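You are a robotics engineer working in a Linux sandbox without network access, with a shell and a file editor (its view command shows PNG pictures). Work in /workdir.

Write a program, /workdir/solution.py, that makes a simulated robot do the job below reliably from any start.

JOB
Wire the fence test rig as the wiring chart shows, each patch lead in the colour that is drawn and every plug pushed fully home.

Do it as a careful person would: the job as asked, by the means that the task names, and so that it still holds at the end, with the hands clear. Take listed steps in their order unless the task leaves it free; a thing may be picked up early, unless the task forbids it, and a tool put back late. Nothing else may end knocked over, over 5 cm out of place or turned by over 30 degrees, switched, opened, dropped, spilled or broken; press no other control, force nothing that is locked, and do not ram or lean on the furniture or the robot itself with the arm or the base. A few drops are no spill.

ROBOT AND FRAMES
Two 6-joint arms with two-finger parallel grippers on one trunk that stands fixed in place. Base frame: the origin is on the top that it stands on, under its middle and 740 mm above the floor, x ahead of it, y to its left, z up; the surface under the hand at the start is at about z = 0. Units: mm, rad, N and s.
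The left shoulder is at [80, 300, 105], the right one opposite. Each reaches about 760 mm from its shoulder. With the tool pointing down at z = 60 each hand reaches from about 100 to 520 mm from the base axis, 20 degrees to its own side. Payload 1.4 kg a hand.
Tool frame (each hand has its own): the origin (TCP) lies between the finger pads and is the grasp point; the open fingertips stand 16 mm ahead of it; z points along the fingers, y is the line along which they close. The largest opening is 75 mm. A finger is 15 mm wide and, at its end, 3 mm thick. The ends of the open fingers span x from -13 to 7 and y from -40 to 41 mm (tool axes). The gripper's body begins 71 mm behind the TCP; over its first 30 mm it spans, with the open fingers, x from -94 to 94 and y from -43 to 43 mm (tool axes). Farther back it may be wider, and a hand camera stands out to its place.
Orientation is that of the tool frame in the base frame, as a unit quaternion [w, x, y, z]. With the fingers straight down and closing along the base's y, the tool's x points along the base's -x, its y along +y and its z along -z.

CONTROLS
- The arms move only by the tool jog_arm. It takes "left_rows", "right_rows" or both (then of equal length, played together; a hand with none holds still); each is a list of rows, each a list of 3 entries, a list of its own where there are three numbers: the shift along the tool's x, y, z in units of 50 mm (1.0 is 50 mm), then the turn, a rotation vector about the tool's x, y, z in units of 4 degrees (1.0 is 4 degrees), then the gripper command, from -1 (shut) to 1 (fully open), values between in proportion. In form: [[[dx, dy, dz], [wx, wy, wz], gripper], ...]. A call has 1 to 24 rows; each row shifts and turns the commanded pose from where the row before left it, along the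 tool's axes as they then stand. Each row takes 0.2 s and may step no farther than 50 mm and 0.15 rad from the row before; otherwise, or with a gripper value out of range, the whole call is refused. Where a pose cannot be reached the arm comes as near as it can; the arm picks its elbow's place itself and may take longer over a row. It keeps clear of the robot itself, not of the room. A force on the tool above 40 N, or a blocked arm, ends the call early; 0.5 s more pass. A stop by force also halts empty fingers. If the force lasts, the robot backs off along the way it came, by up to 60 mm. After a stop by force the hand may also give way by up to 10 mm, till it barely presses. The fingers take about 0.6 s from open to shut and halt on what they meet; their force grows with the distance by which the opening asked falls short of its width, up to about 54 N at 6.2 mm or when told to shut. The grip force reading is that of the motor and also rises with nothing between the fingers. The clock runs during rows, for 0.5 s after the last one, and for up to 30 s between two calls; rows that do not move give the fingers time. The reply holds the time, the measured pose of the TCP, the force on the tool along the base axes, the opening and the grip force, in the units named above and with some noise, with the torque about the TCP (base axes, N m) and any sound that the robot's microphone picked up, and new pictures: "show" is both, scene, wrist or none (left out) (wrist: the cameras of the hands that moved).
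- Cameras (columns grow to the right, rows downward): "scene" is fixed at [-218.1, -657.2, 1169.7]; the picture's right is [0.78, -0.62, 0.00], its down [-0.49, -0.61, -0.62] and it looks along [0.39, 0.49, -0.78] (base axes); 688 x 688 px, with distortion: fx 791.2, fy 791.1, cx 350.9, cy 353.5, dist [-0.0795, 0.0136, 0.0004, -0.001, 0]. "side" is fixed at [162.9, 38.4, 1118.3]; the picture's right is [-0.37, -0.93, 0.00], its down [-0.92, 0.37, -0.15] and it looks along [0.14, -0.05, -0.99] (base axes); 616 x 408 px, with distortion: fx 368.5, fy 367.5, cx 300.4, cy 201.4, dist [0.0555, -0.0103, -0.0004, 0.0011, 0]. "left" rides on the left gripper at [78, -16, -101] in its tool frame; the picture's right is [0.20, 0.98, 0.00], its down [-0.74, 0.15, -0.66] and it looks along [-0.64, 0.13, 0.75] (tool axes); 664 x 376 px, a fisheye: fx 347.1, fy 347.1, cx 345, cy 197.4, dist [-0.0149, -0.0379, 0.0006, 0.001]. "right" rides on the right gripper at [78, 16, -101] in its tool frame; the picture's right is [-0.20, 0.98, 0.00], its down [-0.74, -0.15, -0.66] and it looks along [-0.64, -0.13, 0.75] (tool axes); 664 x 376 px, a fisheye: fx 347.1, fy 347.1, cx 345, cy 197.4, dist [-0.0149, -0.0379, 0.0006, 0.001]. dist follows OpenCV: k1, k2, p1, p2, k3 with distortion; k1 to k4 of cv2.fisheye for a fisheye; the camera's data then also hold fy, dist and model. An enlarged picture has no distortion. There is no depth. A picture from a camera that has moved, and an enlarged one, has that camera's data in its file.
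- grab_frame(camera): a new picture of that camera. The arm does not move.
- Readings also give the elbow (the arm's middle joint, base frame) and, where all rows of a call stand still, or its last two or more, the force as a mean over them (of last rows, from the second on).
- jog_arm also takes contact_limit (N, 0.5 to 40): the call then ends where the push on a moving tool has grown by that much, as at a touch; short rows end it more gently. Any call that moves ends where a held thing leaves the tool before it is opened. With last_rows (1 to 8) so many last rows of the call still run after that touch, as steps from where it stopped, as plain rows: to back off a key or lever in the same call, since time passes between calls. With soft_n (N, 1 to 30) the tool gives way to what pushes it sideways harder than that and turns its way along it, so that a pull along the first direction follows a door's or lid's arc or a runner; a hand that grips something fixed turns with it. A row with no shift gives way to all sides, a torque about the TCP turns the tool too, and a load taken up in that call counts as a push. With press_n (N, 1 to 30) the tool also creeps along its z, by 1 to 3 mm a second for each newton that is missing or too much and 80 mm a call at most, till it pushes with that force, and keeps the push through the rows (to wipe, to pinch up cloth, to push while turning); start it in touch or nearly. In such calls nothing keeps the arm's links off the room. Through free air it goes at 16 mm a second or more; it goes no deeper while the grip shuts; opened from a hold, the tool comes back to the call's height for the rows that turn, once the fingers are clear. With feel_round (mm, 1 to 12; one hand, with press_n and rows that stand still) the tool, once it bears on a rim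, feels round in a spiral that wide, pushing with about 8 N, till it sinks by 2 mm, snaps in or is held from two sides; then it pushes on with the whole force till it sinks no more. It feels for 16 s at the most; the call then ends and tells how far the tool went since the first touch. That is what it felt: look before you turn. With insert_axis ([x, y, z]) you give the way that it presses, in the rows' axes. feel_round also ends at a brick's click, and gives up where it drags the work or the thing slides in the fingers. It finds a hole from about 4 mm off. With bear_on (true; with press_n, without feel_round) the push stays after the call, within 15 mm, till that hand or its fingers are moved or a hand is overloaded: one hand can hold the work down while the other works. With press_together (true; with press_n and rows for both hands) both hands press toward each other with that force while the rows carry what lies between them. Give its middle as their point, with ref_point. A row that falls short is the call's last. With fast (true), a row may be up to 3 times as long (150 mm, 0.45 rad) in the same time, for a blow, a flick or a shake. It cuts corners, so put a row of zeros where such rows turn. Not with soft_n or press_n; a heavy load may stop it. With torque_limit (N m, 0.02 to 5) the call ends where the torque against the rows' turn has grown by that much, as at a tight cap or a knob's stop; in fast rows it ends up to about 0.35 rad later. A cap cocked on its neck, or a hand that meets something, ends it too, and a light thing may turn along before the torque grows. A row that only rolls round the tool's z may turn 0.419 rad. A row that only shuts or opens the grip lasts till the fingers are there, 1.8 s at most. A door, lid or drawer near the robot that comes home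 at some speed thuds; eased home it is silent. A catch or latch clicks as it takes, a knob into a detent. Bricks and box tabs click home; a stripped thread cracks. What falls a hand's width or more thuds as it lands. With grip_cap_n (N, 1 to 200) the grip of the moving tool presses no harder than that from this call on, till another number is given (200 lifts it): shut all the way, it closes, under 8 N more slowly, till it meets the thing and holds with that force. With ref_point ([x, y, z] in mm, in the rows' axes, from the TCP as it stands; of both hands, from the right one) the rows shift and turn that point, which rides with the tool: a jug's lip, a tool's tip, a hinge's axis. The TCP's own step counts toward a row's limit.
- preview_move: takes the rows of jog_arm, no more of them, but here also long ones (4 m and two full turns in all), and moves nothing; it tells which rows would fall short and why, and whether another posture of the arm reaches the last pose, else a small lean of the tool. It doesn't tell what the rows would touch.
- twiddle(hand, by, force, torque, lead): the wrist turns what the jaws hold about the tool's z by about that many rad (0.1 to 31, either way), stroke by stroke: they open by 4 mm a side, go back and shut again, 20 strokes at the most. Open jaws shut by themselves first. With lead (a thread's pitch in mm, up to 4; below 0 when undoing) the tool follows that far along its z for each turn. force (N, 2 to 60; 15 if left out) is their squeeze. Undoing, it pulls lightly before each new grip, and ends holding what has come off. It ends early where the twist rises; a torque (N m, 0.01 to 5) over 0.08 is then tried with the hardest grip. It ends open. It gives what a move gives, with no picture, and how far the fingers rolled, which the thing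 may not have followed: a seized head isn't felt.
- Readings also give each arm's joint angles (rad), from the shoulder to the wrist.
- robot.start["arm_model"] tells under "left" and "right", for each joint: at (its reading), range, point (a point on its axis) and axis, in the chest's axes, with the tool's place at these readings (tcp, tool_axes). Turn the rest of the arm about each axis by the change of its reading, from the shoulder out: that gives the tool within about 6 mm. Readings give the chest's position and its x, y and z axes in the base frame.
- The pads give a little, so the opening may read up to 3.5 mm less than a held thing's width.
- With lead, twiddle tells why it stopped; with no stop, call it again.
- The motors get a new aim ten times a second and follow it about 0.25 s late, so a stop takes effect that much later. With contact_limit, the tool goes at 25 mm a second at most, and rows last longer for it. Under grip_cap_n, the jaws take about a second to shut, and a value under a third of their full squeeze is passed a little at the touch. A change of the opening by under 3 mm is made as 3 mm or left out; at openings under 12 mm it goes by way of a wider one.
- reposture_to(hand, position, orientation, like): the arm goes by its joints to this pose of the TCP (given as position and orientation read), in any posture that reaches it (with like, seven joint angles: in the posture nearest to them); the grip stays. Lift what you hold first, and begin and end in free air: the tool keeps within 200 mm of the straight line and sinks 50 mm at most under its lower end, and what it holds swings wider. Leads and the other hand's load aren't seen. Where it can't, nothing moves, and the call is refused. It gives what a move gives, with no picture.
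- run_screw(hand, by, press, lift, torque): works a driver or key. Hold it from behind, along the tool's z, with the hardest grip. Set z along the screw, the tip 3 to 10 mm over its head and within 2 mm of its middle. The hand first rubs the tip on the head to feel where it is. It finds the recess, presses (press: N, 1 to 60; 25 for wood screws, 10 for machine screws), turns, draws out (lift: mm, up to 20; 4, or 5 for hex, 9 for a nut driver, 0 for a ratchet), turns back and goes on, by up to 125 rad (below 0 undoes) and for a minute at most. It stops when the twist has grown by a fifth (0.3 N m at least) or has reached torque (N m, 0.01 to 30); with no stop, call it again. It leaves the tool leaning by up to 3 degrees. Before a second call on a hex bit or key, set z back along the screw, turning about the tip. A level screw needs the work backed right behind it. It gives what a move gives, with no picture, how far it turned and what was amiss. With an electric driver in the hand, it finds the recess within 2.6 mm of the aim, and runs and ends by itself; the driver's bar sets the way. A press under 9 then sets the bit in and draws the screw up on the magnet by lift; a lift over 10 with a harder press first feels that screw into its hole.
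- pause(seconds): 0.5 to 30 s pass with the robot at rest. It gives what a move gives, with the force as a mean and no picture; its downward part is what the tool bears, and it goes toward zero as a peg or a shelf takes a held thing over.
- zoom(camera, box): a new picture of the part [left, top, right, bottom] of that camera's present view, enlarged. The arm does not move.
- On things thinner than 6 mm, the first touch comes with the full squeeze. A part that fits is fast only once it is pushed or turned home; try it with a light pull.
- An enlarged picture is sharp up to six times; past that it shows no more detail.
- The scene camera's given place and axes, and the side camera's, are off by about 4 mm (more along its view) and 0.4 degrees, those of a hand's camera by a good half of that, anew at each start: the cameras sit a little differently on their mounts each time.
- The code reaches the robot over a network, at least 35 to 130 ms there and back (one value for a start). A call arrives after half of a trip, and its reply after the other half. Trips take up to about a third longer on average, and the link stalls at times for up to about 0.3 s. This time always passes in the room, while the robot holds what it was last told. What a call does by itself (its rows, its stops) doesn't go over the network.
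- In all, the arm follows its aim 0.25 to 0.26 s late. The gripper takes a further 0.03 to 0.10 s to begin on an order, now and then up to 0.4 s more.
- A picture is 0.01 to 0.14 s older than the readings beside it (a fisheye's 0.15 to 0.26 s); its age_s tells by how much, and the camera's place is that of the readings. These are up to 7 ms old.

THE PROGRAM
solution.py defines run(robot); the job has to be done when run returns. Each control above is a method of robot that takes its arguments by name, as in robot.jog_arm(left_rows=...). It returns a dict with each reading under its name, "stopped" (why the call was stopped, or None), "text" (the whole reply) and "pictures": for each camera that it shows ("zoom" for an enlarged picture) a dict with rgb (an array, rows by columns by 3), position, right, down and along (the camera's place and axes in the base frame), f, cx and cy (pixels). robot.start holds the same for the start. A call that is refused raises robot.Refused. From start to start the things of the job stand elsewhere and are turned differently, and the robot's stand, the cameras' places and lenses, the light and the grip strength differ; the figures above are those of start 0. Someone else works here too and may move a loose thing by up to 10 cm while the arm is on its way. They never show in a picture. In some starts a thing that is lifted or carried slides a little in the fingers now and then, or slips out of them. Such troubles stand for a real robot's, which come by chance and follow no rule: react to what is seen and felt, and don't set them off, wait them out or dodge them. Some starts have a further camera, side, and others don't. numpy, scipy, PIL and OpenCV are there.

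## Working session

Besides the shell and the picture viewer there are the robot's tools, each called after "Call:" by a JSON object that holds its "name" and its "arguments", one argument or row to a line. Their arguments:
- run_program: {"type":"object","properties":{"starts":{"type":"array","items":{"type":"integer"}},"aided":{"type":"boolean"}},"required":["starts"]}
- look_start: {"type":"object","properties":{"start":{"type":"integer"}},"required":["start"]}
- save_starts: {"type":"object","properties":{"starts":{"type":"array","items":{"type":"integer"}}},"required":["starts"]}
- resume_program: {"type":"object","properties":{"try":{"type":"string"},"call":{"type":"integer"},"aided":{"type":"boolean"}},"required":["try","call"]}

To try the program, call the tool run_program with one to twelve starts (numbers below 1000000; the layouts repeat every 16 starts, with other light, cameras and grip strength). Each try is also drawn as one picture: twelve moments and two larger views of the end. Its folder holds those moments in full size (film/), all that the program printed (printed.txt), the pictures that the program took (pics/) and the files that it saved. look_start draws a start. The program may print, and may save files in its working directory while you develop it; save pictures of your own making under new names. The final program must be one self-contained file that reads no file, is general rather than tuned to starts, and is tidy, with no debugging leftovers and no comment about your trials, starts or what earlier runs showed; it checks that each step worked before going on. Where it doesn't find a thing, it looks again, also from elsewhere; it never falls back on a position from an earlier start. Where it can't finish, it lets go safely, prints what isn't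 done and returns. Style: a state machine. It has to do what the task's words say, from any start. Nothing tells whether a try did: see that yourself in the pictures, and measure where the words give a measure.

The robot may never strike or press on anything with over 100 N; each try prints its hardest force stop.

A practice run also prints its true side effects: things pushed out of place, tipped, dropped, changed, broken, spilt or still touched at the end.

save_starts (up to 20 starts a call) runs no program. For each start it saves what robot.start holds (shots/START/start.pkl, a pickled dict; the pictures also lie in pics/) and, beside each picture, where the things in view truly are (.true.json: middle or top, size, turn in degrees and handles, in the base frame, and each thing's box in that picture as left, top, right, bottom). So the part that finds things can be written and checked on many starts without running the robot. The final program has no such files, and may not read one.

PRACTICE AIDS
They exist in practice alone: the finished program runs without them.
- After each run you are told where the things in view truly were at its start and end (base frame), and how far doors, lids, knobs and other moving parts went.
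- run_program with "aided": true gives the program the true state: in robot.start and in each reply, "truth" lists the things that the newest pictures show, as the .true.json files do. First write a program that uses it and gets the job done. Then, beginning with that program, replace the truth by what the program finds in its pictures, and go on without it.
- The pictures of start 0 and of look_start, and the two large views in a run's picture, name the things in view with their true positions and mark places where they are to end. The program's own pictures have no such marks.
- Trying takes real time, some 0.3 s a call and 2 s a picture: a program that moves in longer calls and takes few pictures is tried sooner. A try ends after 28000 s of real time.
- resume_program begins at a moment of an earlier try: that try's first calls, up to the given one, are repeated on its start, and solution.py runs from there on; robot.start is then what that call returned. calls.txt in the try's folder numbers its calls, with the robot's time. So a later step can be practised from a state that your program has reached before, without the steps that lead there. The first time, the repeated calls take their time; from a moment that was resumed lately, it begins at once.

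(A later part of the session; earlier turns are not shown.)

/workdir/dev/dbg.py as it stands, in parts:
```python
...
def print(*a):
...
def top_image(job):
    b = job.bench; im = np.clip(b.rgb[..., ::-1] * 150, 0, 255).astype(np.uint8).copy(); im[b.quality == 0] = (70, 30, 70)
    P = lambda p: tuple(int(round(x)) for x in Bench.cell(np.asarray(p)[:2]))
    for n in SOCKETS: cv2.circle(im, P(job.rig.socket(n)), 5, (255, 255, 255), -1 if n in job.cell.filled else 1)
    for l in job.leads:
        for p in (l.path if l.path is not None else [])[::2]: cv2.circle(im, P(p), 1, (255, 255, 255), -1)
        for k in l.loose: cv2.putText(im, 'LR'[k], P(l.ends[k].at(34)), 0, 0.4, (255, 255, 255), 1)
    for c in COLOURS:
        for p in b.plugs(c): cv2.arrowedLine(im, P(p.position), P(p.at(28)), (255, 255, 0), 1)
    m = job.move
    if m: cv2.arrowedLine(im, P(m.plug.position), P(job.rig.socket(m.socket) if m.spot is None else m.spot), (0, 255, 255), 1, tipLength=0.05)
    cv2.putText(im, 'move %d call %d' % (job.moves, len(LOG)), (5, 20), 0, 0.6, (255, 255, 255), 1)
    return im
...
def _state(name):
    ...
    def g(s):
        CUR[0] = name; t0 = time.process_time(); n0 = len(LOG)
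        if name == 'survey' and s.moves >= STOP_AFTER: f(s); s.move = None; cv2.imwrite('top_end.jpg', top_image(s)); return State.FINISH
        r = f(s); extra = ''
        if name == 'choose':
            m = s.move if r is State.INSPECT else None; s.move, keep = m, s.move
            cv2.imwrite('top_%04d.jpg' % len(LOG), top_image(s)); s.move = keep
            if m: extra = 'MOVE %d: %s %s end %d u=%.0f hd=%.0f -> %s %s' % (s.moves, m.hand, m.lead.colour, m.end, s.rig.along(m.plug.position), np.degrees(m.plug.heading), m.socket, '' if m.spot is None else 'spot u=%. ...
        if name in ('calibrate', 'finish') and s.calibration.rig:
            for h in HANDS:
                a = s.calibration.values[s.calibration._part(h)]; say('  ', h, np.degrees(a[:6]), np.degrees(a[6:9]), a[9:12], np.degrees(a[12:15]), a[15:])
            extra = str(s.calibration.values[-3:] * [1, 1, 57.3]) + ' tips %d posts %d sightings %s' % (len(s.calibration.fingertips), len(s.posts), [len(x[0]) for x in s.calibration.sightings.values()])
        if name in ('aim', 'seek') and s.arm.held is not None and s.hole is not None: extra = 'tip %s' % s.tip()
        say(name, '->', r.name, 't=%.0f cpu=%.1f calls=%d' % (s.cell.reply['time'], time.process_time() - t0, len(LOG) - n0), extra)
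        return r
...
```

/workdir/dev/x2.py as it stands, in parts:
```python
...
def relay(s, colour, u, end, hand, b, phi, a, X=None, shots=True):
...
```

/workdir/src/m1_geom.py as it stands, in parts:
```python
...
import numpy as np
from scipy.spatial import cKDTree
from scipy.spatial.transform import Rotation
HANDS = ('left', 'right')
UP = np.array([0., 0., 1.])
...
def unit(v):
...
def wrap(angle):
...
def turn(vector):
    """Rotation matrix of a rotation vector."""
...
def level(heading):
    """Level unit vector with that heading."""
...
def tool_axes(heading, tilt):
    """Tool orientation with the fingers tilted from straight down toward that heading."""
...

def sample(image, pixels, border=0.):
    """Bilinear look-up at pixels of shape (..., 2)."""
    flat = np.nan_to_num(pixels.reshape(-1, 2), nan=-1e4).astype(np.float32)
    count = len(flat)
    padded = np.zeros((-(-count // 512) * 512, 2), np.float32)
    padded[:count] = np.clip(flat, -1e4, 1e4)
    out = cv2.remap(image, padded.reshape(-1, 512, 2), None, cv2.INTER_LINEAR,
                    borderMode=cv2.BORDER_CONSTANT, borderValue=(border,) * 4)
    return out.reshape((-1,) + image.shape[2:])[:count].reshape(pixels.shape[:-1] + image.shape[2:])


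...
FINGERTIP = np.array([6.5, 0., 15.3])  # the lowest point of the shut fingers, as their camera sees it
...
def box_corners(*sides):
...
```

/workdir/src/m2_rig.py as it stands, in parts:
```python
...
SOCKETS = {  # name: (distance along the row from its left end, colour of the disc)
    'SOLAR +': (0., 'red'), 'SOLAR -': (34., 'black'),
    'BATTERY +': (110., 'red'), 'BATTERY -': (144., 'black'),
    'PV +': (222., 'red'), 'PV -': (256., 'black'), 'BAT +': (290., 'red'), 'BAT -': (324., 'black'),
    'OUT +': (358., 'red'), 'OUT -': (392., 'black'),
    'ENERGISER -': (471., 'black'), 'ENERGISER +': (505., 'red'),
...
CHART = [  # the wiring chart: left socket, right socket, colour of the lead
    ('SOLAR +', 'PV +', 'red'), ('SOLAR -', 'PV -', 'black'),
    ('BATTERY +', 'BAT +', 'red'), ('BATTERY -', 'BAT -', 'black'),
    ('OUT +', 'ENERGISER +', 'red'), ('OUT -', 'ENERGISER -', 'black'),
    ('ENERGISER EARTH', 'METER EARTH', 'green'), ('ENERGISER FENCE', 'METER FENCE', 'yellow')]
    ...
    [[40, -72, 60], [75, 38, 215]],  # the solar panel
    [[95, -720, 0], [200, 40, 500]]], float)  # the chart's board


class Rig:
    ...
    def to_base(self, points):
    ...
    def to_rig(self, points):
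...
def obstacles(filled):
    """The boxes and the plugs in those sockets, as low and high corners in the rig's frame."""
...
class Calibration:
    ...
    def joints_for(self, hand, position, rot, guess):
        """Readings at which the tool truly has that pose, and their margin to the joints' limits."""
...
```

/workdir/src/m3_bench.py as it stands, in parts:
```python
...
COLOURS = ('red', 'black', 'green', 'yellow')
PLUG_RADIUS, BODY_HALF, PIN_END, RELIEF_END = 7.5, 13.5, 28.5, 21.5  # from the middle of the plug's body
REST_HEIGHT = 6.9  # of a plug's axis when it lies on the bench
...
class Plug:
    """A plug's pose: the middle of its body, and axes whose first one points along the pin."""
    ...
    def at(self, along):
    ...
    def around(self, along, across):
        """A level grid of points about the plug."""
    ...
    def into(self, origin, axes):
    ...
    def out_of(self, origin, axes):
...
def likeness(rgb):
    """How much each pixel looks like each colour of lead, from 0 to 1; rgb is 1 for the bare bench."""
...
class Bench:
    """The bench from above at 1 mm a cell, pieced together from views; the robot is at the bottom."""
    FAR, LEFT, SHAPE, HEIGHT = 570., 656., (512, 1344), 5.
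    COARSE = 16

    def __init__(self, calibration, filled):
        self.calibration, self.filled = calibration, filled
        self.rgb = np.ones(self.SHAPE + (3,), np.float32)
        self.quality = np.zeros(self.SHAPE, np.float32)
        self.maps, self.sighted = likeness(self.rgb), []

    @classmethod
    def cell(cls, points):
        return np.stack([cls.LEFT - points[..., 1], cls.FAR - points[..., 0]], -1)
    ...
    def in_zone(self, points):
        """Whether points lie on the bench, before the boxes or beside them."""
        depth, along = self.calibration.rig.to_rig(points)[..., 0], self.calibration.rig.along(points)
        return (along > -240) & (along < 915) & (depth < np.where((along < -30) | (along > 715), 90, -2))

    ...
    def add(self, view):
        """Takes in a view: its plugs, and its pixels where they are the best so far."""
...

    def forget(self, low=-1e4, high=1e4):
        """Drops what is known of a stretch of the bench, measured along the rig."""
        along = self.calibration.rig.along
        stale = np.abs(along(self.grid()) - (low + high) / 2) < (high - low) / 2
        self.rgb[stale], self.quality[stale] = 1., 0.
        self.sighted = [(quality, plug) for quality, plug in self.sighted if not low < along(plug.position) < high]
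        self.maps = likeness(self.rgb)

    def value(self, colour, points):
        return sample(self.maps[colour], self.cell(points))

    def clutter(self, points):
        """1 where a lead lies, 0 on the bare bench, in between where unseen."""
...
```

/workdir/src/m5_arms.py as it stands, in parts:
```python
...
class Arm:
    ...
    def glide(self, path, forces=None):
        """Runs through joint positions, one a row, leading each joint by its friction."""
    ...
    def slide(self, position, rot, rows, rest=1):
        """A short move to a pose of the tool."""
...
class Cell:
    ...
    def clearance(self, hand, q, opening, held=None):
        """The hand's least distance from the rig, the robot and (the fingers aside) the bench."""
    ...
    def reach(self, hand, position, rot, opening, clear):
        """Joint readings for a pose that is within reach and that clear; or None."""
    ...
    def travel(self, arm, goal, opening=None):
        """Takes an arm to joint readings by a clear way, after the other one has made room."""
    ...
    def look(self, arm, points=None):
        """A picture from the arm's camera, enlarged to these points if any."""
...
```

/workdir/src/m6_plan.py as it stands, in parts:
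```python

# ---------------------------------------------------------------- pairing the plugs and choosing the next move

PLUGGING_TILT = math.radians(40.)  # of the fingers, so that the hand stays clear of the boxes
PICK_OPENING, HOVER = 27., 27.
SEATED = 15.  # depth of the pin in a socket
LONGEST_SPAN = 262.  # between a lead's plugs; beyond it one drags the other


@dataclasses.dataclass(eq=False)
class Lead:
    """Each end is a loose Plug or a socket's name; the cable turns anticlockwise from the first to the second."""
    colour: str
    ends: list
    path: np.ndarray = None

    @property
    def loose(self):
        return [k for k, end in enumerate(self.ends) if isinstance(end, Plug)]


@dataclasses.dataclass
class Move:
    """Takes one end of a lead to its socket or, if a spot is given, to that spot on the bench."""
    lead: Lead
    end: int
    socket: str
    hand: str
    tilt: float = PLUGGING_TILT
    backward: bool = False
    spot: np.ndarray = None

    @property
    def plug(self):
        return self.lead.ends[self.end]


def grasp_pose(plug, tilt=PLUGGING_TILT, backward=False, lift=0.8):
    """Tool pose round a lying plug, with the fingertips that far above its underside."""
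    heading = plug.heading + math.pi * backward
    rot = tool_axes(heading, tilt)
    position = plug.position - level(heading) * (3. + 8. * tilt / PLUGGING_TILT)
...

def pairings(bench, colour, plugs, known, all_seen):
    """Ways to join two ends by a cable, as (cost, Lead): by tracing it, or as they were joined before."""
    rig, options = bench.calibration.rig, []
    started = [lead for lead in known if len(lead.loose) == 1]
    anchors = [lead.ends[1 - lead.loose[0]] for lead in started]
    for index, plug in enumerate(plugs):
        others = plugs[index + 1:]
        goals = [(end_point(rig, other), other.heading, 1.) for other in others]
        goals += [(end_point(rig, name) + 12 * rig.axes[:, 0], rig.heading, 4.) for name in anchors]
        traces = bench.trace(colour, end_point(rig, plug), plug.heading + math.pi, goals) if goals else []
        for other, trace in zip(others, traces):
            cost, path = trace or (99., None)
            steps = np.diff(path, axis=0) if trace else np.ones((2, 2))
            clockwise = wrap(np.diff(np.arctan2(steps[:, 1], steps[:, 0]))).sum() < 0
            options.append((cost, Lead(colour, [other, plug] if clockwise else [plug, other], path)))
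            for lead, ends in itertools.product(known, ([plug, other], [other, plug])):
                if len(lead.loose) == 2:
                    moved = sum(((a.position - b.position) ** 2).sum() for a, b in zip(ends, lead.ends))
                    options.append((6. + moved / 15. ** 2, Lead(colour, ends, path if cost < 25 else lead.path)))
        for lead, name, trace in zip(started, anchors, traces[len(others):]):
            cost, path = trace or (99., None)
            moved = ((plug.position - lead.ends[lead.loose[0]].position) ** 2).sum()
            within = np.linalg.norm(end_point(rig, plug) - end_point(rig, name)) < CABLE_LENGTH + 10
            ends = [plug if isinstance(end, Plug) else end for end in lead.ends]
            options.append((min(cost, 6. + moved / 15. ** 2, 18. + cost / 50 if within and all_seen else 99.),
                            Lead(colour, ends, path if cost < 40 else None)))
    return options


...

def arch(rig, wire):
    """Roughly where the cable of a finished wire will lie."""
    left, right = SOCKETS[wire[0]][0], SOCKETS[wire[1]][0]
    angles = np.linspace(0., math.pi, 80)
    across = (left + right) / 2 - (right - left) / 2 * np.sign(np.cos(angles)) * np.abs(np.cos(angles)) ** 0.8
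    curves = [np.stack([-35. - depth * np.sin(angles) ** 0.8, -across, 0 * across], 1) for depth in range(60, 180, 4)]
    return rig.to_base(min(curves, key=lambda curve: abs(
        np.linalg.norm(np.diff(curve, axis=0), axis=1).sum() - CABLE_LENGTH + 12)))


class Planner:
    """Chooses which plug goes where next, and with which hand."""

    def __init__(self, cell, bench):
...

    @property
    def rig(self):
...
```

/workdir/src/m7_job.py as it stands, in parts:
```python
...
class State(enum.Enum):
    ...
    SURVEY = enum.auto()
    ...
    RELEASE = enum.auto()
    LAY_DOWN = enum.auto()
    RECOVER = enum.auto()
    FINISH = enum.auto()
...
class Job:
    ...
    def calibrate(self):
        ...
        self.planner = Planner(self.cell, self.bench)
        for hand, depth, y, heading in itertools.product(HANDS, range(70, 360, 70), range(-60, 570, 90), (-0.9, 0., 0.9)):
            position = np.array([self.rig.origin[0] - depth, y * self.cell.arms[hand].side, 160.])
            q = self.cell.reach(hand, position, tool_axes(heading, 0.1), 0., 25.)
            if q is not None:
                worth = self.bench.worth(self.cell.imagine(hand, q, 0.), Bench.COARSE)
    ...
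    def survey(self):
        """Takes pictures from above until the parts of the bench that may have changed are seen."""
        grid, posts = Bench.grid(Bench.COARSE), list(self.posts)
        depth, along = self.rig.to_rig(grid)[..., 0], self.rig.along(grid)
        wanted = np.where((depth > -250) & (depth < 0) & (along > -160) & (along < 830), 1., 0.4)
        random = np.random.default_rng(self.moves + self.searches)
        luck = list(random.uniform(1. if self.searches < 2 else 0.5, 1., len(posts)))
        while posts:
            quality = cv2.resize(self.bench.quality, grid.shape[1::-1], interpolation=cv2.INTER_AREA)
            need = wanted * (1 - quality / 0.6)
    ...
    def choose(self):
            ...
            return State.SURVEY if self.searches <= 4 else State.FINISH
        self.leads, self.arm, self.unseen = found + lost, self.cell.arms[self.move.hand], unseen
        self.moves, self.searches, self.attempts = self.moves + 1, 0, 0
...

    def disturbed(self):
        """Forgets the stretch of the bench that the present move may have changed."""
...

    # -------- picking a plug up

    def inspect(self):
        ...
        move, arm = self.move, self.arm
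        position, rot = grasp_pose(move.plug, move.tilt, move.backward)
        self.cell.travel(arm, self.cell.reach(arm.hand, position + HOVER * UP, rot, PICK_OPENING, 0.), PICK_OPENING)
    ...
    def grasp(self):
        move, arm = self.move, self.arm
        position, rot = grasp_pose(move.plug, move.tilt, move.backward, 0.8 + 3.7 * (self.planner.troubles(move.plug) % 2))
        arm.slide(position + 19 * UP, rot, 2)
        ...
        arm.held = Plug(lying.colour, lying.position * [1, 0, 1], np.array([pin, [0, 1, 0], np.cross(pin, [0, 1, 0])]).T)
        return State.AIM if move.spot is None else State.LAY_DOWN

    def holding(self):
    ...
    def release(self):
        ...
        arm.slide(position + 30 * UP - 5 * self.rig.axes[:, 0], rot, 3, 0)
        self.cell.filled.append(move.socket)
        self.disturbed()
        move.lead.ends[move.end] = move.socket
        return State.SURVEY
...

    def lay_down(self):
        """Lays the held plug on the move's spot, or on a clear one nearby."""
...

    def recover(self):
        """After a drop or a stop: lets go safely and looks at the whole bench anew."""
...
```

View /workdir/v/a.jpg

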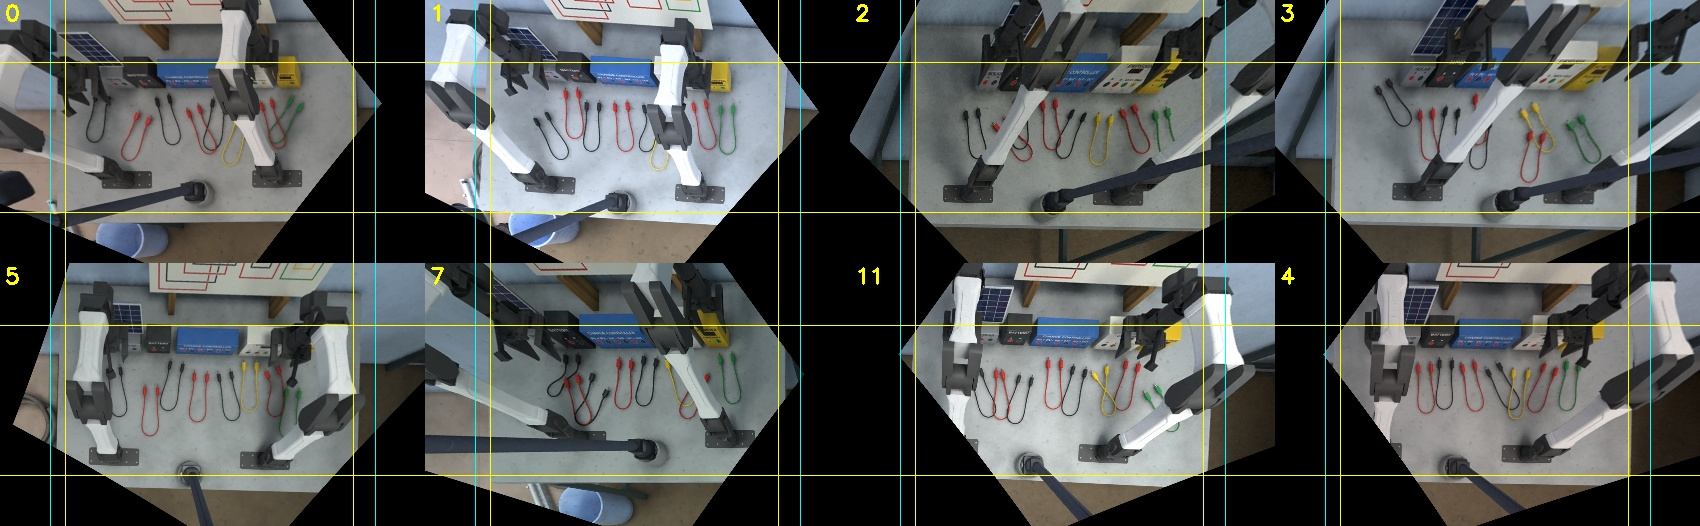

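```bash
cd /workdir; cp -r src src_v17; cat dev/ed.py; python - <<'E'
s=open('/workdir/src/m6_plan.py').read()
a=s.index('def pairings('); b=s.index('def arch(')
middle=s[a:b]
head='''

# ---------------------------------------------------------------- pairing the plugs

@dataclasses.dataclass(eq=False)
class Lead:
    """Each end is a loose Plug or a socket's name; the cable turns anticlockwise from the first to the second."""
    colour: str
    ends: list
    path: np.ndarray = None

    @property
    def loose(self):
        return [k for k, end in enumerate(self.ends) if isinstance(end, Plug)]

    @property
    def outline(self):
        """Points along the cable and the loose plugs."""
        parts = [self.ends[k].around(np.arange(-RELIEF_END, PIN_END + 1, 5), (-3, 3)) for k in self.loose]
        if self.path is None:
            return np.vstack(parts + [self.ends[k].around(np.arange(-150, -25, 5), (0,)) for k in self.loose])
        return np.vstack(parts + [np.c_[self.path, np.zeros(len(self.path))]])


HALF_LOOP = np.array([  # half of a lead at rest, from its pin's tip on; measured from between the two plugs
    (28., 25.), (0., 25.), (-25., 26.), (-55., 28.), (-85., 31.), (-115., 34.), (-145., 32.), (-170., 22.), (-183., 7.)])
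LOOP = np.c_[np.vstack([HALF_LOOP, HALF_LOOP[::-1] * [1, -1]]), np.full(2 * len(HALF_LOOP), REST_HEIGHT)]


def resting(colour, middle, heading):
    """A lead that lies as its cable wants to: a U with the plugs side by side."""
    axes = turn(UP * heading)
    points = middle * [1, 1, 0] + LOOP @ axes.T
    return Lead(colour, [Plug(colour, points[k], axes) for k in (1, -2)], points[2:-2, :2])


def end_point(rig, end):
    """Where the cable leaves a loose plug, or the plug in a socket."""
    return end.at(-RELIEF_END) if isinstance(end, Plug) else rig.socket(end) - 35 * rig.axes[:, 0]


'''
open('/workdir/src/m6_leads.py','w').write(head+middle.rstrip()+'\n')
E
rm src/m6_plan.py; git init -q . 2>/dev/null; mv src/m7_job.py src/m8_job.py
cat > src/m7_plan.py <<'E'


# ---------------------------------------------------------------- poses and ways for a hand with a plug

PLUGGING_TILT = math.radians(40.)  # of the fingers, so that the hand stays clear of the boxes
HANGING_TILT, HANGING_HEIGHT = math.radians(100.), 460.  # of a hand from which a whole lead hangs
PICK_OPENING, HOVER = 27., 27.
SEATED = 15.  # depth of the pin in a socket
LONGEST_SPAN = 262.  # between a lead's plugs; beyond it one drags the other


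@dataclasses.dataclass(frozen=True)
class Grip:
    """How a lying plug is taken: the fingers lean toward its pin or, if backward, toward its cable."""
    hand: str
    tilt: float = PLUGGING_TILT
    backward: bool = False

    def heading(self, plug):
        return plug.heading + math.pi * self.backward

    def pose(self, plug, lift=0.8):
        """Tool pose round the plug, with the fingertips that far above its underside."""
        rot = tool_axes(self.heading(plug), self.tilt)
        position = plug.position - level(self.heading(plug)) * (3. + 8. * self.tilt / PLUGGING_TILT)
        position[2] += lift - REST_HEIGHT - (rot @ FINGERTIP)[2]
        return position, rot


GRIPS = [Grip(hand, tilt, backward) for backward in (False, True) for tilt in (PLUGGING_TILT, 0.35, 0.) for hand in HANDS]


@dataclasses.dataclass
class Move:
    """Takes one end of a lead to a socket, or to a spot on the bench.

    With a flight, the whole lead is hoisted by that end and laid down again as `landing`.
    """
    lead: Lead
    end: int
    grip: Grip
    socket: str = None
    spot: Plug = None
    flight: list = None
    landing: Lead = None

    @property
    def plug(self):
        return self.lead.ends[self.end]


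def holding_pose(held, position, heading):
    """Tool pose that holds a plug level, with its middle at a position."""
    pin = held.axes[:, 0]
    up = unit(np.cross(pin, [0., 1., 0.]))
    up *= -np.sign(up[2])
    rot = turn(UP * heading) @ np.array([pin, np.cross(up, pin), up])
    return position - rot @ held.position, rot


def plugging_pose(held, rig, hole, offset):
    """Tool pose with the held pin's tip at an offset (rig axes) from a hole."""
    return holding_pose(held, hole + rig.axes @ (np.array(offset, float) - [PIN_END, 0., 0.]), rig.heading)


def unfolding(grip, lead, end, top, swing):
    """Places of the hand as it opens a lead's U like a book and then draws it up over the point `top`."""
    start, flat = grip.pose(lead.ends[end])[0], np.array([1., 1., 0.])
    outline = lead.outline
    fold = (outline[np.linalg.norm(outline - start, axis=1).argmax()] - start) * flat * swing
    return [start + 22 * UP, start + 0.16 * fold + 85 * UP, start + 0.45 * fold + 165 * UP,
            0.8 * (start + 0.72 * fold) * flat + 0.2 * top * flat + 240 * UP,
            0.4 * (start + 0.9 * fold) * flat + 0.6 * top * flat + 340 * UP,
            top * flat + 410 * UP, top * flat + HANGING_HEIGHT * UP]


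def flight(cell, grip, places, heading):
    """Joint positions, one a row, through these places from the bench upward; None if there is no room.

    The hand starts with that heading; as it rises it turns away from its shoulder and tips the plug up.
    """
    shoulder, path = cell.calibration.chains[grip.hand].points[0], []
    q = cell.reach(grip.hand, places[0], tool_axes(heading, grip.tilt), 14., 0.)
    for place in eased(places, 30.) if q is not None else []:
        outward = math.atan2(place[1] - shoulder[1], place[0] - shoulder[0])
        rot = tool_axes(heading + np.interp(place[2], (60., 300.), (0., wrap(outward - heading))),
                        np.interp(place[2], (40., 380.), (grip.tilt, HANGING_TILT)))
        q, margin = cell.calibration.joints_for(grip.hand, place, rot, q)
        if margin < 0.05 or cell.clearance(grip.hand, q, 14.) < min(15., place[2] / 8 - 2.):
            return None
        path.append(q)
    return path or None


def eased(places, pace):
    """Points along a line through these places, with the steps growing to that pace and shrinking again."""
    lengths = np.r_[0., np.cumsum(np.linalg.norm(np.diff(places, axis=0), axis=1))]
    shares = np.linspace(0., 1., math.ceil(1.7 * lengths[-1] / pace) + 4)
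    shares = shares - 0.8 * np.sin(2 * math.pi * shares) / (2 * math.pi)
    return np.stack([np.interp(shares * lengths[-1], lengths, column) for column in np.transpose(places)], 1)


def arch(rig, wire):
    """Roughly where the cable of a finished wire will lie."""
    left, right = SOCKETS[wire[0]][0], SOCKETS[wire[1]][0]
    angles = np.linspace(0., math.pi, 17)
    across = (left + right) / 2 - (right - left) / 2 * np.cos(angles)
    depth = np.interp(right - left, (79., 147., 222.), (188., 170., 142.))
    return rig.to_base(np.stack([-depth * np.abs(np.sin(angles)) ** 0.6, -across, 0 * across], 1))


# ---------------------------------------------------------------- choosing the next move

class Planner:
    """Chooses the next move, so that no cable is ever laid over a loose lead or lifted by one.

    A lead is wired only when it lies on top, near its sockets, and nothing else lies where its cable
    will sweep. Leads that are in the way are first hoisted and laid aside, the topmost first.
    """
    PATIENCE = 7  # leads laid aside in a row before the rules are waived

    def __init__(self, cell, bench):
        self.cell, self.bench = cell, bench
        self.setbacks, self.laid, self.graspable = [], [], {}

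    @property
    def rig(self):
        return self.cell.calibration.rig

    def troubles(self, plug):
        """How often an attempt on the plug that lies here has failed."""
        return sum(np.linalg.norm(place - plug.position) < 18 for place in self.setbacks)

    def assign(self, leads):
        """The wire for each lead: the one it has begun, else the least way from where it lies."""
        wires = {}
        for colour in COLOURS:
            free = [wire for wire in CHART if wire[2] == colour and not set(wire) & set(self.cell.filled)]
            fresh = [lead for lead in leads if lead.colour == colour and len(lead.loose) == 2]
            wires.update(zip(fresh, min(itertools.permutations(free, len(fresh)), key=lambda order: sum(
                abs(self.rig.along(end.position) - SOCKETS[name][0]) ** 1.3
                for lead, wire in zip(fresh, order) for end, name in zip(lead.ends, wire)))))
        for lead in leads:
            if len(lead.loose) == 1:
                wires[lead] = next(wire for wire in CHART if lead.ends[1 - lead.loose[0]] in wire)
        return wires

    def hindrance(self, plug):
        """The cost of what lies across a plug or where the fingers have to go, and of earlier failures."""
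        sides = [self.bench.clutter(plug.around(np.arange(-22, 19, 2), (side * 14, side * 16))) for side in (-1, 1)]
        top = plug.around(np.arange(-12, 11, 1), (-1.5, 0, 1.5))
        across = max(self.bench.value(colour, top).reshape(-1, 3).mean(1).max()
                     for colour in COLOURS if colour != plug.colour)
        return (2. * np.clip(2 * across - 0.7, 0, 1) + 0.5 * min(side.max() for side in sides) ** 2
                + 0.5 * sum(side.mean() for side in sides) + 0.7 * self.troubles(plug))

    def covers(self, lead, leads):
        """Where other cables lie over this lead: {that lead, or None for a wired one: points}."""
        found, newest = {}, any(np.linalg.norm(lead.outline - place, axis=1).min() < 12 for place in self.laid)
        if lead.path is not None:
            points = np.linspace(lead.path[:-1], lead.path[1:], 5, endpoint=False).reshape(-1, 2)
            own = self.bench.value(lead.colour, points)
            for colour in COLOURS:
                hidden = points[self.bench.value(colour, points) > np.maximum(own + 0.15, 0.5)]
                for other in [other for other in leads if other.colour == colour and other is not lead]:
                    tree = cKDTree(other.outline[:, :2])
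                    if colour == lead.colour:
                        found[other] = points[tree.query(points)[0] < 3.]
                    else:
                        near = tree.query(hidden)[0] < 9.
                        found[other], hidden = hidden[near], hidden[~near]
                if len(hidden) > 1 and not newest and any(SOCKETS[name][1] == colour for name in self.cell.filled):
                    found[None] = hidden
        return {other: points for other, points in found.items() if len(points)}

    # -------- what the hands can do

    def can_grasp(self, grip, plug):
        key = (grip, *np.round(np.r_[plug.position, 100 * plug.heading]))
        if key not in self.graspable:
            position, rot = grip.pose(plug)
            self.graspable[key] = all(self.cell.reach(grip.hand, position + UP * rise, rot, PICK_OPENING, 3.) is not None
                                      for rise in (0., HOVER))
        return self.graspable[key]

    def plugging(self, lead, end, socket):
        """The move that takes this end straight to a socket, or None."""
        plug, hole = lead.ends[end], self.rig.socket(socket)
        for grip in map(Grip, HANDS if plug.position[1] + hole[1] > 0 else HANDS[::-1]):
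            held = plug.into(*grip.pose(plug))
            if self.can_grasp(grip, plug) and all(
                    self.cell.reach(grip.hand, *plugging_pose(held, self.rig, hole, (depth, 0, 0)), 14., 1.) is not None
                    for depth in (-12., SEATED)):
                return Move(lead, end, grip, socket)
        return None

    def aftermath(self, lead, end, wire):
        """The lead with that end plugged in, its other plug turned by the cable; None if it lies unfit for that."""
        way, rig, socket = 2 * end - 1, self.rig, wire[end]
        plug, other = lead.ends[end], lead.ends[1 - end]
        outward = way * (SOCKETS[socket][0] - rig.along(plug.position))
        depths = [-rig.to_rig(each.position)[0] for each in (plug, other)]
        if (outward < -35 or way * (rig.along(plug.position) - rig.along(other.position)) < 12
                or way * (SOCKETS[socket][0] - rig.along(other.at(-RELIEF_END))) < 22
                or np.linalg.norm(end_point(rig, socket) - end_point(rig, other)) > LONGEST_SPAN
                or max(abs(wrap(each.heading - rig.heading)) for each in lead.ends) > 1.2):
            return None
        position = other.position + rig.axes[:, 0] * np.clip(0.25 * (depths[1] - 50), 0, 40)
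        heading = rig.heading + way * np.clip(0.005 * outward + 0.004 * (depths[0] - 45), 0., 1.05)
        if rig.to_rig(position)[0] > -75 and any(abs(SOCKETS[name][0] - rig.along(position)) < 50 for name in self.cell.filled):
            return None
        return Lead(lead.colour, [socket, Plug(lead.colour, position, turn(UP * heading))][::-way])

    def first_plugging(self, lead, end, wire):
        """The move that begins a wire with that end, if the other end can follow; or None."""
        after = self.aftermath(lead, end, wire)
        return after and self.plugging(after, 1 - end, wire[1 - end]) and self.plugging(lead, end, wire[end])

    def spots(self, along):
        """Places on the bench for a single plug, the clear ones near that distance along the rig first."""
        spots = []
        for depth, shift in itertools.product(range(55, 220, 12), range(-72, 73, 12)):
            spot = Plug('', self.rig.to_base([-depth, -along - shift, REST_HEIGHT]), self.rig.axes)
            near = self.bench.clutter(spot.around(np.arange(-24, 31, 2), np.arange(-14, 15, 2))).mean()
            wide = self.bench.clutter(spot.around(np.arange(-45, 41, 3), np.arange(-27, 28, 3))).mean()
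            before = min([99.] + [abs(along + shift - SOCKETS[name][0]) for name in self.cell.filled])
            spots.append((300 * near + 100 * wide + 0.15 * abs(shift) + 0.05 * abs(depth - 110)
                          + 30 * (before < 30 and depth < 110) + 20 * self.troubles(spot), spot))
        return [spot for _, spot in sorted(spots, key=lambda entry: entry[0])]

    def shifting(self, lead, end, socket):
        """The move that lays one plug down straight before its socket, or None."""
        grips = [grip for grip in GRIPS if self.can_grasp(grip, lead.ends[end])]
        for spot in self.spots(SOCKETS[socket][0])[:60] if grips else []:
            for grip in grips:
                if self.can_grasp(grip, spot) and self.plugging(Lead(lead.colour, [spot]), 0, socket):
                    return Move(lead, end, grip, spot=spot)
        return None

    def hoists(self, lead, covers):
        """Ways to hoist a lead, the best first: (end, grip, flight up, place at the top)."""
        pinned = np.vstack(list(covers.values())).mean(0) if covers else None

        def cost(choice):
            end, grip = choice
            plug = lead.ends[end]
            near = 0. if pinned is None else -np.linalg.norm(plug.position[:2] - pinned) / 300
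            return self.hindrance(plug) + near + 3 * (grip.tilt < PLUGGING_TILT) + 6 * grip.backward

        for end, grip in sorted(itertools.product(lead.loose, GRIPS), key=cost):
            top = self.clear_of_boxes(lead.ends[1 - end].at(-40.) if pinned is None else np.r_[pinned, 0.])
            for swing in (1., 0.6, 0.2) if self.can_grasp(grip, lead.ends[end]) else ():
                places = unfolding(grip, lead, end, top * swing + (1 - swing) * self.clear_of_boxes(lead.ends[1 - end].position), swing)
                up = flight(self.cell, grip, places, grip.heading(lead.ends[end]))
                if up:
                    yield end, grip, up, places[-1]
                    break

    def clear_of_boxes(self, point, depth=110., beside=-110.):
        """The point, drawn back to that distance from the rig unless it lies beside the row of boxes."""
        if min(self.rig.along(point), SOCKETS['METER EARTH'][0] - self.rig.along(point)) < beside:
            return point
        return point - self.rig.axes[:, 0] * max(0., self.rig.to_rig(point)[0] + depth)

    def relaying(self, lead, hoist, landing):
        """The move that hoists a lead in that way and lays it down as `landing`, or None."""
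        (end, grip, up, top), spot = hoist, landing.ends[hoist[0]]
        if not (self.can_grasp(grip, spot) and all(
                any(self.can_grasp(Grip(hand), plug) for hand in HANDS) for plug in landing.ends)):
            return None
        for swing in (1., 0.6, 0.2):
            places = unfolding(grip, landing, end, landing.ends[1 - end].at(20.), swing)
            down = flight(self.cell, grip, places, grip.heading(spot))
            if down:
                corners = [self.clear_of_boxes(place, 110., -1e4) for place in (top, places[-1])]
                across = self.carrying(grip, up[-1], [top] + corners + [places[-1]])
                return across and Move(lead, end, grip, spot=spot, flight=up + across + down[::-1], landing=landing)
        return None

    def carrying(self, grip, q, places):
        """Joint positions that carry a hanging lead through these places, or None."""
        shoulder, path = self.cell.calibration.chains[grip.hand].points[0], []
        for place in eased(places, 36.):
            rot = tool_axes(math.atan2(place[1] - shoulder[1], place[0] - shoulder[0]), HANGING_TILT)
            q, margin = self.cell.calibration.joints_for(grip.hand, place, rot, q)
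            if margin < 0.05 or self.cell.clearance(grip.hand, q, 14.) < 15.:
                return None
            path.append(q)
        return path

    # -------- where a whole lead can be laid

    def sites(self, depths, alongs, headings):
        """Sites for a resting lead, with their outlines and the cost of fixed things and wired cables nearby."""
        grid = box_corners(depths, alongs, headings)
        middles, headings = self.rig.to_base(grid * [-1, -1, 0]), grid[:, 2] + self.rig.heading
        outlines = middles[:, None] + LOOP @ Rotation.from_rotvec(headings[:, None] * UP).inv().as_matrix()
        local, plugs = self.rig.to_rig(outlines)[..., :2], LOOP[:, 0] > -30
        gaps = [np.minimum(local - BENCH[0], BENCH[1] - local).min(-1) - 25 * plugs]
        gaps += [np.linalg.norm(np.maximum(np.maximum(low[:2] - local, local - high[:2]), 0), axis=-1) - 15 * plugs
                 for low, high in obstacles(self.cell.filled)]
        gaps += [np.linalg.norm(outlines[..., :2] - foot[:2], axis=-1) - 25 - 70 * plugs
                 for foot in [0 * UP] + [chain.points[0] for chain in self.cell.calibration.chains.values()]]
        costs = cramp(np.min(gaps, axis=(0, 2))) + 0.25 * grid[:, 2] ** 2
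        for wire in CHART:
            if set(wire[:2]) <= set(self.cell.filled):
                costs += 0.15 * np.exp(-(beyond(outlines[:, plugs], arch(self.rig, wire)) / 22.) ** 2).max(1)
        return middles, headings, outlines, costs

    def laying_aside(self, lead, wires, covers, reserved):
        """The move that lays a lead out of everything's way and outside the reserved shape, or None."""
        middles, headings, outlines, costs = self.sites(
            np.arange(-170., 331., 20.), np.arange(-180., 861., 20.), (-1.35, -0.9, -0.45, 0., 0.45, 0.9, 1.35))
        costs += cramp(beyond(outlines, reserved).min(1) + 5.)
        for other, wire in wires.items():
            if other is not lead:
                costs += cramp(cKDTree(other.outline[:, :2]).query(outlines[..., :2])[0].min(1))
                costs += np.clip(2. - beyond(outlines, arch(self.rig, wire)).min(1) / 30., 0., 1.)
        aside = np.linalg.norm(middles - self.rig.to_base([-160., -self.midway(wires[lead]), 0.]), axis=1)
        costs += np.clip(aside / 100. - 0.6, 0., 0.8) + aside / 1500.
        costs += 4. * (np.linalg.norm(middles - lead.ends[0].position / 2 - lead.ends[1].position / 2, axis=1) < 40)
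        hoists = list(itertools.islice(self.hoists(lead, covers), 3))
        for index in np.argsort(costs)[:400]:
            for hoist in hoists if costs[index] < 9. else []:
                move = self.relaying(lead, hoist, resting(lead.colour, middles[index], headings[index]))
                if move:
                    return move
        return None

    @staticmethod
    def midway(wire):
        return (SOCKETS[wire[0]][0] + SOCKETS[wire[1]][0]) / 2

    # -------- the choice

    def sweep(self, lead, end, wire):
        """Points round all that a lead's cable passes over as it is wired, that end first."""
        bulge = SOCKETS[wire[end]][0] + 32 * (2 * end - 1)
        return np.vstack([arch(self.rig, wire), lead.outline, self.rig.to_base([[-80, -bulge, 0], [-170, -bulge, 0]])])

    def in_way(self, lead, end, wire, landed, others):
        """Which of the other leads lie where this one will land or sweep, or under its finished cable."""
        points = np.vstack([other.outline for other in others] + [np.zeros((0, 3))])
        owners = [other for other in others for _ in other.outline]
        under, near = beyond(points, arch(self.rig, wire)), beyond(points, lead.outline)
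        if len(lead.loose) == 1:
            return {owners[k] for k in np.flatnonzero(under < 4)}
        swept = (beyond(points, self.sweep(lead, end, wire)) < 8) & ((under < 45) | (near > 12))
        return {owners[k] for k in np.flatnonzero((under < 18) | swept | landed & (near < 30))}

    def plans(self, wires, covers):
        """Ways to finish one more wire, the cheapest first: (lead, how it lies by then, first end, leads to move)."""
        plans, fresh = [], [lead for lead in wires if len(lead.loose) == 2]
        for lead, wire in wires.items():
            layouts = [(0., lead)] if lead not in fresh or None not in covers[lead] else []
            if lead in fresh:
                middles, headings, _, costs = self.sites(
                    np.arange(110., 231., 24.), self.midway(wire) + np.arange(-75., 76., 25.), (-0.4, 0., 0.4))
                costs += 0.3 + np.abs(self.rig.along(middles) - self.midway(wire)) / 400.
                layouts += [(costs[k], resting(lead.colour, middles[k], headings[k])) for k in np.flatnonzero(costs < 4)]
            for (cost, layout), end in itertools.product(layouts, lead.loose):
                if lead in fresh and self.aftermath(layout, end, wire) is None:
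                    continue
                movers = self.in_way(layout, end, wire, layout is not lead, [each for each in fresh if each is not lead])
                for _ in fresh:
                    movers |= {top for each in movers | {lead} for top in covers[each] if top in fresh}
                if layout is not lead:
                    plans.append((cost + len(movers | {lead}), lead, layout, end, movers | {lead}))
                elif lead not in movers:
                    cost = self.hindrance(lead.ends[end]) + (0.5 * self.hindrance(lead.ends[1 - end]) if lead in fresh else -10.)
                    if lead in fresh:
                        cost += np.linalg.norm(end_point(self.rig, wire[end]) - end_point(self.rig, lead.ends[1 - end])) / 2000
                    plans.append((cost + len(movers), lead, layout, end, movers))
        return [plan[1:] for plan in sorted(plans, key=lambda plan: plan[0])]

    def wiring(self, lead, end, wire):
        """The move that wires this end of a lead as it lies, or makes a begun lead's last plug fit for it."""
        if len(lead.loose) == 2:
            return self.first_plugging(lead, end, wire)
        socket = next(name for name in wire[:2] if name not in self.cell.filled)
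        return self.plugging(lead, end, socket) or self.shifting(lead, end, socket)

    def choose(self, leads):
        """The best next move, or None."""
        wires, self.graspable = self.assign(leads), {}
        covers = {lead: self.covers(lead, leads) for lead in leads}
        plans, hoists, stuck = self.plans(wires, covers), {}, set()
        for lead, layout, end, movers in plans if len(self.laid) < self.PATIENCE else []:
            wiring = None if movers & stuck else self.wiring(layout, end, wires[lead])
            if wiring and not movers:
                return wiring
            if wiring and movers == {lead}:
                if lead not in hoists:
                    hoists[lead] = list(itertools.islice(self.hoists(lead, covers[lead]), 3))
                for move in filter(None, (self.relaying(lead, hoist, layout) for hoist in hoists[lead])):
                    return move
                if any(self.can_grasp(grip, layout.ends[k]) for k, grip, _, _ in hoists[lead]):
                    continue
            if wiring:
                mover = min(movers, key=lambda each: (sum(map(len, covers[each].values())), each is lead))
                move = self.laying_aside(mover, wires, covers[mover], self.sweep(layout, end, wires[lead]))
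                if move:
                    return move
                stuck.add(mover)
        forced = (self.wiring(lead, end, wires[lead]) for lead in sorted(leads, key=lambda each: (len(each.loose), len(covers[each])))
                  for end in lead.loose)
        return next(filter(None, forced), None)
E
python - <<'E'
import re
def sub(f,a,b):
    s=open(f).read(); assert s.count(a)==1,(f,a,s.count(a)); open(f,'w').write(s.replace(a,b))
def between(f,a,b,new):
    s=open(f).read(); i=s.index(a); j=s.index(b,i); open(f,'w').write(s[:i]+new+s[j:])
g='/workdir/src/m1_geom.py'
sub(g,'from scipy.spatial import cKDTree','from scipy.spatial import ConvexHull, cKDTree')
sub(g,'def sample(image','''def beyond(points, shape):
    """How far points lie outside a shape's convex hull (negative: inside), seen from above."""
    sides = ConvexHull(shape[:, :2], qhull_options='QJ').equations
    return (points[..., :2] @ sides[:, :2].T + sides[:, 2]).max(-1)


def sample(image''')
sub('/workdir/src/m2_rig.py',"# the chart's board\n","# the chart's board\nBENCH = np.array([[-510., -915.], [280., 250.]])  # the part of the bench's top that is safe to use, likewise\n")
p='/workdir/src/m7_plan.py'
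sub(p,'class Planner:','''def cramp(gap):
    """The cost of laying a lead that close to something, counted in moves."""
    return (np.maximum(55. - gap, 0.) / 22.) ** 3


class Planner:''')
b='/workdir/src/m3_bench.py'
sub(b,'570., 656., (512, 1344), 5.','730., 688., (672, 1408), 5.')
sub(b,"""        self.maps, self.sighted = likeness(self.rgb), []
""","""        self.maps, self.sighted = likeness(self.rgb), []
        depth, along = calibration.rig.to_rig(self.grid(self.COARSE))[..., 0], calibration.rig.along(self.grid(self.COARSE))
        self.interest = np.where((depth > -250) & (depth < 0) & (along > -160) & (along < 830), 1., 0.4 * (depth < 70))
""")
sub(b,"(along > -240) & (along < 915) & (depth < np.where((along < -30) | (along > 715), 90, -2))","(along > -BENCH[1, 1]) & (along < -BENCH[0, 1]) & (depth < np.where((along < -30) | (along > 715), BENCH[1, 0], -2))")
between(b,'    def forget(','    def value(','''    def forget(self, shape=None, margin=0.):
        """Drops what is known of the bench round a shape, or of all of it."""
        def stale(points):
            return np.full(points.shape[:-1], True) if shape is None else beyond(points, shape) < margin

        cells = cv2.resize(stale(self.grid(4)).astype(np.uint8), self.SHAPE[::-1], interpolation=cv2.INTER_NEAREST) > 0
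        self.rgb[cells], self.quality[cells] = 1., 0.
        self.sighted = [(quality, plug) for quality, plug in self.sighted if not stale(plug.position)]
        self.maps = likeness(self.rgb)

    def expect(self, shape):
        """Marks a shape as worth a close look."""
        self.interest[beyond(self.grid(self.COARSE), shape) < 45] = 1.

''')
j='/workdir/src/m8_job.py'
sub(j,'range(70, 360, 70), range(-60, 570, 90)','range(-70, 360, 70), range(-60, 660, 90)')
sub(j,'''            q = self.cell.reach(hand, position, tool_axes(heading, 0.1), 0., 25.)
            if q is not None:''','''            q = self.cell.reach(hand, position, tool_axes(heading, 0.1), 0., 25.)
            if q is not None and self.bench.in_zone(position):''')
between(j,'        grid, posts = Bench.grid','        random = np','''        posts, wanted = list(self.posts), np.maximum(self.bench.interest, 0.4 * (self.searches > 1))
''')
sub(j,'grid.shape[1::-1]','wanted.shape[::-1]')
sub(j,'self.cell.arms[self.move.hand]','self.cell.arms[self.move.grip.hand]')
between(j,'    def disturbed(','    # -------- picking','''    def disturbed(self, margin=55.):
        """Forgets the part of the bench that the present move may have changed."""
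        move, hand = self.move, self.arm.pose[0][None]
        before = np.vstack([move.lead.outline] + [end_point(self.rig, end) for end in move.lead.ends])
        if move.landing is None:
            self.bench.forget(np.vstack([before, hand, hand - 190 * self.rig.axes[:, 0]]), margin)
        else:
            touching = [lead.outline for lead in self.leads if beyond(lead.outline, before).min() < 10]
            self.bench.forget(np.vstack(touching + [before]), margin)
            self.bench.forget(np.vstack([move.landing.outline, hand]), margin + 25.)
            self.bench.expect(move.landing.outline)

    def setback(self, what):
        print('%s %s plug' % (what, self.move.plug.colour))
        self.planner.setbacks.append(self.move.plug.position)
        self.bench.forget(self.move.lead.outline, 110.)
        return State.SURVEY

''')
sub(j,'grasp_pose(move.plug, move.tilt, move.backward)','move.grip.pose(move.plug)')
sub(j,'grasp_pose(move.plug, move.tilt, move.backward, 0.8 +','move.grip.pose(move.plug, 0.8 +')
sub(j,"        return State.AIM if move.spot is None else State.LAY_DOWN","        return State.AIM if move.socket else State.RELAY if move.flight else State.LAY_DOWN")
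sub(j,"    LAY_DOWN = enum.auto()\n","    RELAY = enum.auto()\n    LAY_DOWN = enum.auto()\n")
sub(j,"""        self.cell.filled.append(move.socket)
""","""        self.cell.filled.append(move.socket)
        self.planner.laid.clear()
""")
between(j,'    def lay_down(','    def recover(','''    def relay(self):
        """Hoists the whole lead by the held plug, carries it and folds it down at its new place."""
        self.arm.glide(list(np.linspace(self.arm.joints, self.move.flight[0], 3)[1:-1]) + self.move.flight)
        if not self.holding():
            return State.RECOVER
        self.set_down(self.move.spot)
        self.move.lead.ends, self.move.lead.path = self.move.landing.ends, self.move.landing.path
        return State.SURVEY

    def laying_pose(self, spot):
        position, rot = holding_pose(self.arm.held, spot.position + 1.5 * UP, spot.heading)
        return np.maximum(position, [-1e4, -1e4, 1. - (rot @ FINGERTIP)[2]]), rot

    def lay_down(self):
        """Lays the held plug on the move's spot, or on a clear one nearby."""
        arm, spots = self.arm, self.planner.spots(self.rig.along(self.arm.pose[0]))
        for spot in spots if self.move.spot is None else [self.move.spot] + spots:
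            position, rot = self.laying_pose(spot)
            over = self.cell.reach(arm.hand, position + 20 * UP, rot, PICK_OPENING, 4.)
            if over is not None and self.cell.reach(arm.hand, position, rot, PICK_OPENING, 4.) is not None:
                self.cell.travel(arm, over)
                self.set_down(spot)
                return State.SURVEY
        self.set_down(None)
        return State.SURVEY

    def set_down(self, spot):
        """Lowers the held plug onto the spot under it, if any, and lets go."""
        arm = self.arm
        if spot is not None:
            arm.slide(*self.laying_pose(spot), 4)
        laid, arm.held = arm.held.out_of(*arm.pose), None
        arm.grip(PICK_OPENING)
        position, rot = arm.pose
        arm.slide(position + HOVER * UP, rot, 3, 0)
        self.disturbed()
        self.move.lead.ends[self.move.end] = laid
        self.planner.laid.append(laid.position)

''')
d='/workdir/dev/dbg.py'
sub(d,"P(job.rig.socket(m.socket) if m.spot is None else m.spot)","P(job.rig.socket(m.socket) if m.spot is None else m.spot.position)")
sub(d,"    cv2.putText(im, 'move %d call","    if m and m.landing: cv2.polylines(im, [np.array([P(p) for p in m.landing.path])], False, (0, 255, 255), 1)\n    cv2.putText(im, 'move %d call")
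sub(d,"(s.moves, m.hand,","(s.moves, m.grip.hand,")
sub(d,"'spot u=%.0f tilt %.1f %s' % (s.rig.along(m.spot), m.tilt, m.backward))","'%s u=%.0f d=%.0f hd=%.0f tilt %.1f %s' % ('RELAY' if m.flight else 'shift', s.rig.along(m.spot.position), -s.rig.to_rig(m.spot.position)[0], np.degrees(m.spot.heading), m.grip.tilt, m.grip.backward))")
E
ls src; dev/mk.sh
```

```text
def sub(path, old, new, count=1):
    p='/workdir/src/'+path if '/' not in path else path
    s=open(p).read()
    assert s.count(old)>=1, ('missing', path, old[:70])
    assert count==0 or s.count(old)==count, ('ambiguous', path, old[:70], s.count(old))
    open(p,'w').write(s.replace(old,new))
def between(path, a, b, new):
    p='/workdir/src/'+path if '/' not in path else path
    s=open(p).read(); assert s.count(a)==1, ('start', a, s.count(a)); i=s.index(a); j=s.index(b,i+len(a)) if b else len(s)
    open(p,'w').write(s[:i]+new+s[j:])
m1_geom.py
m2_rig.py
m3_bench.py
m4_fit.py
m5_arms.py
m6_leads.py
m7_plan.py
m8_job.py
2097 solution.py
```

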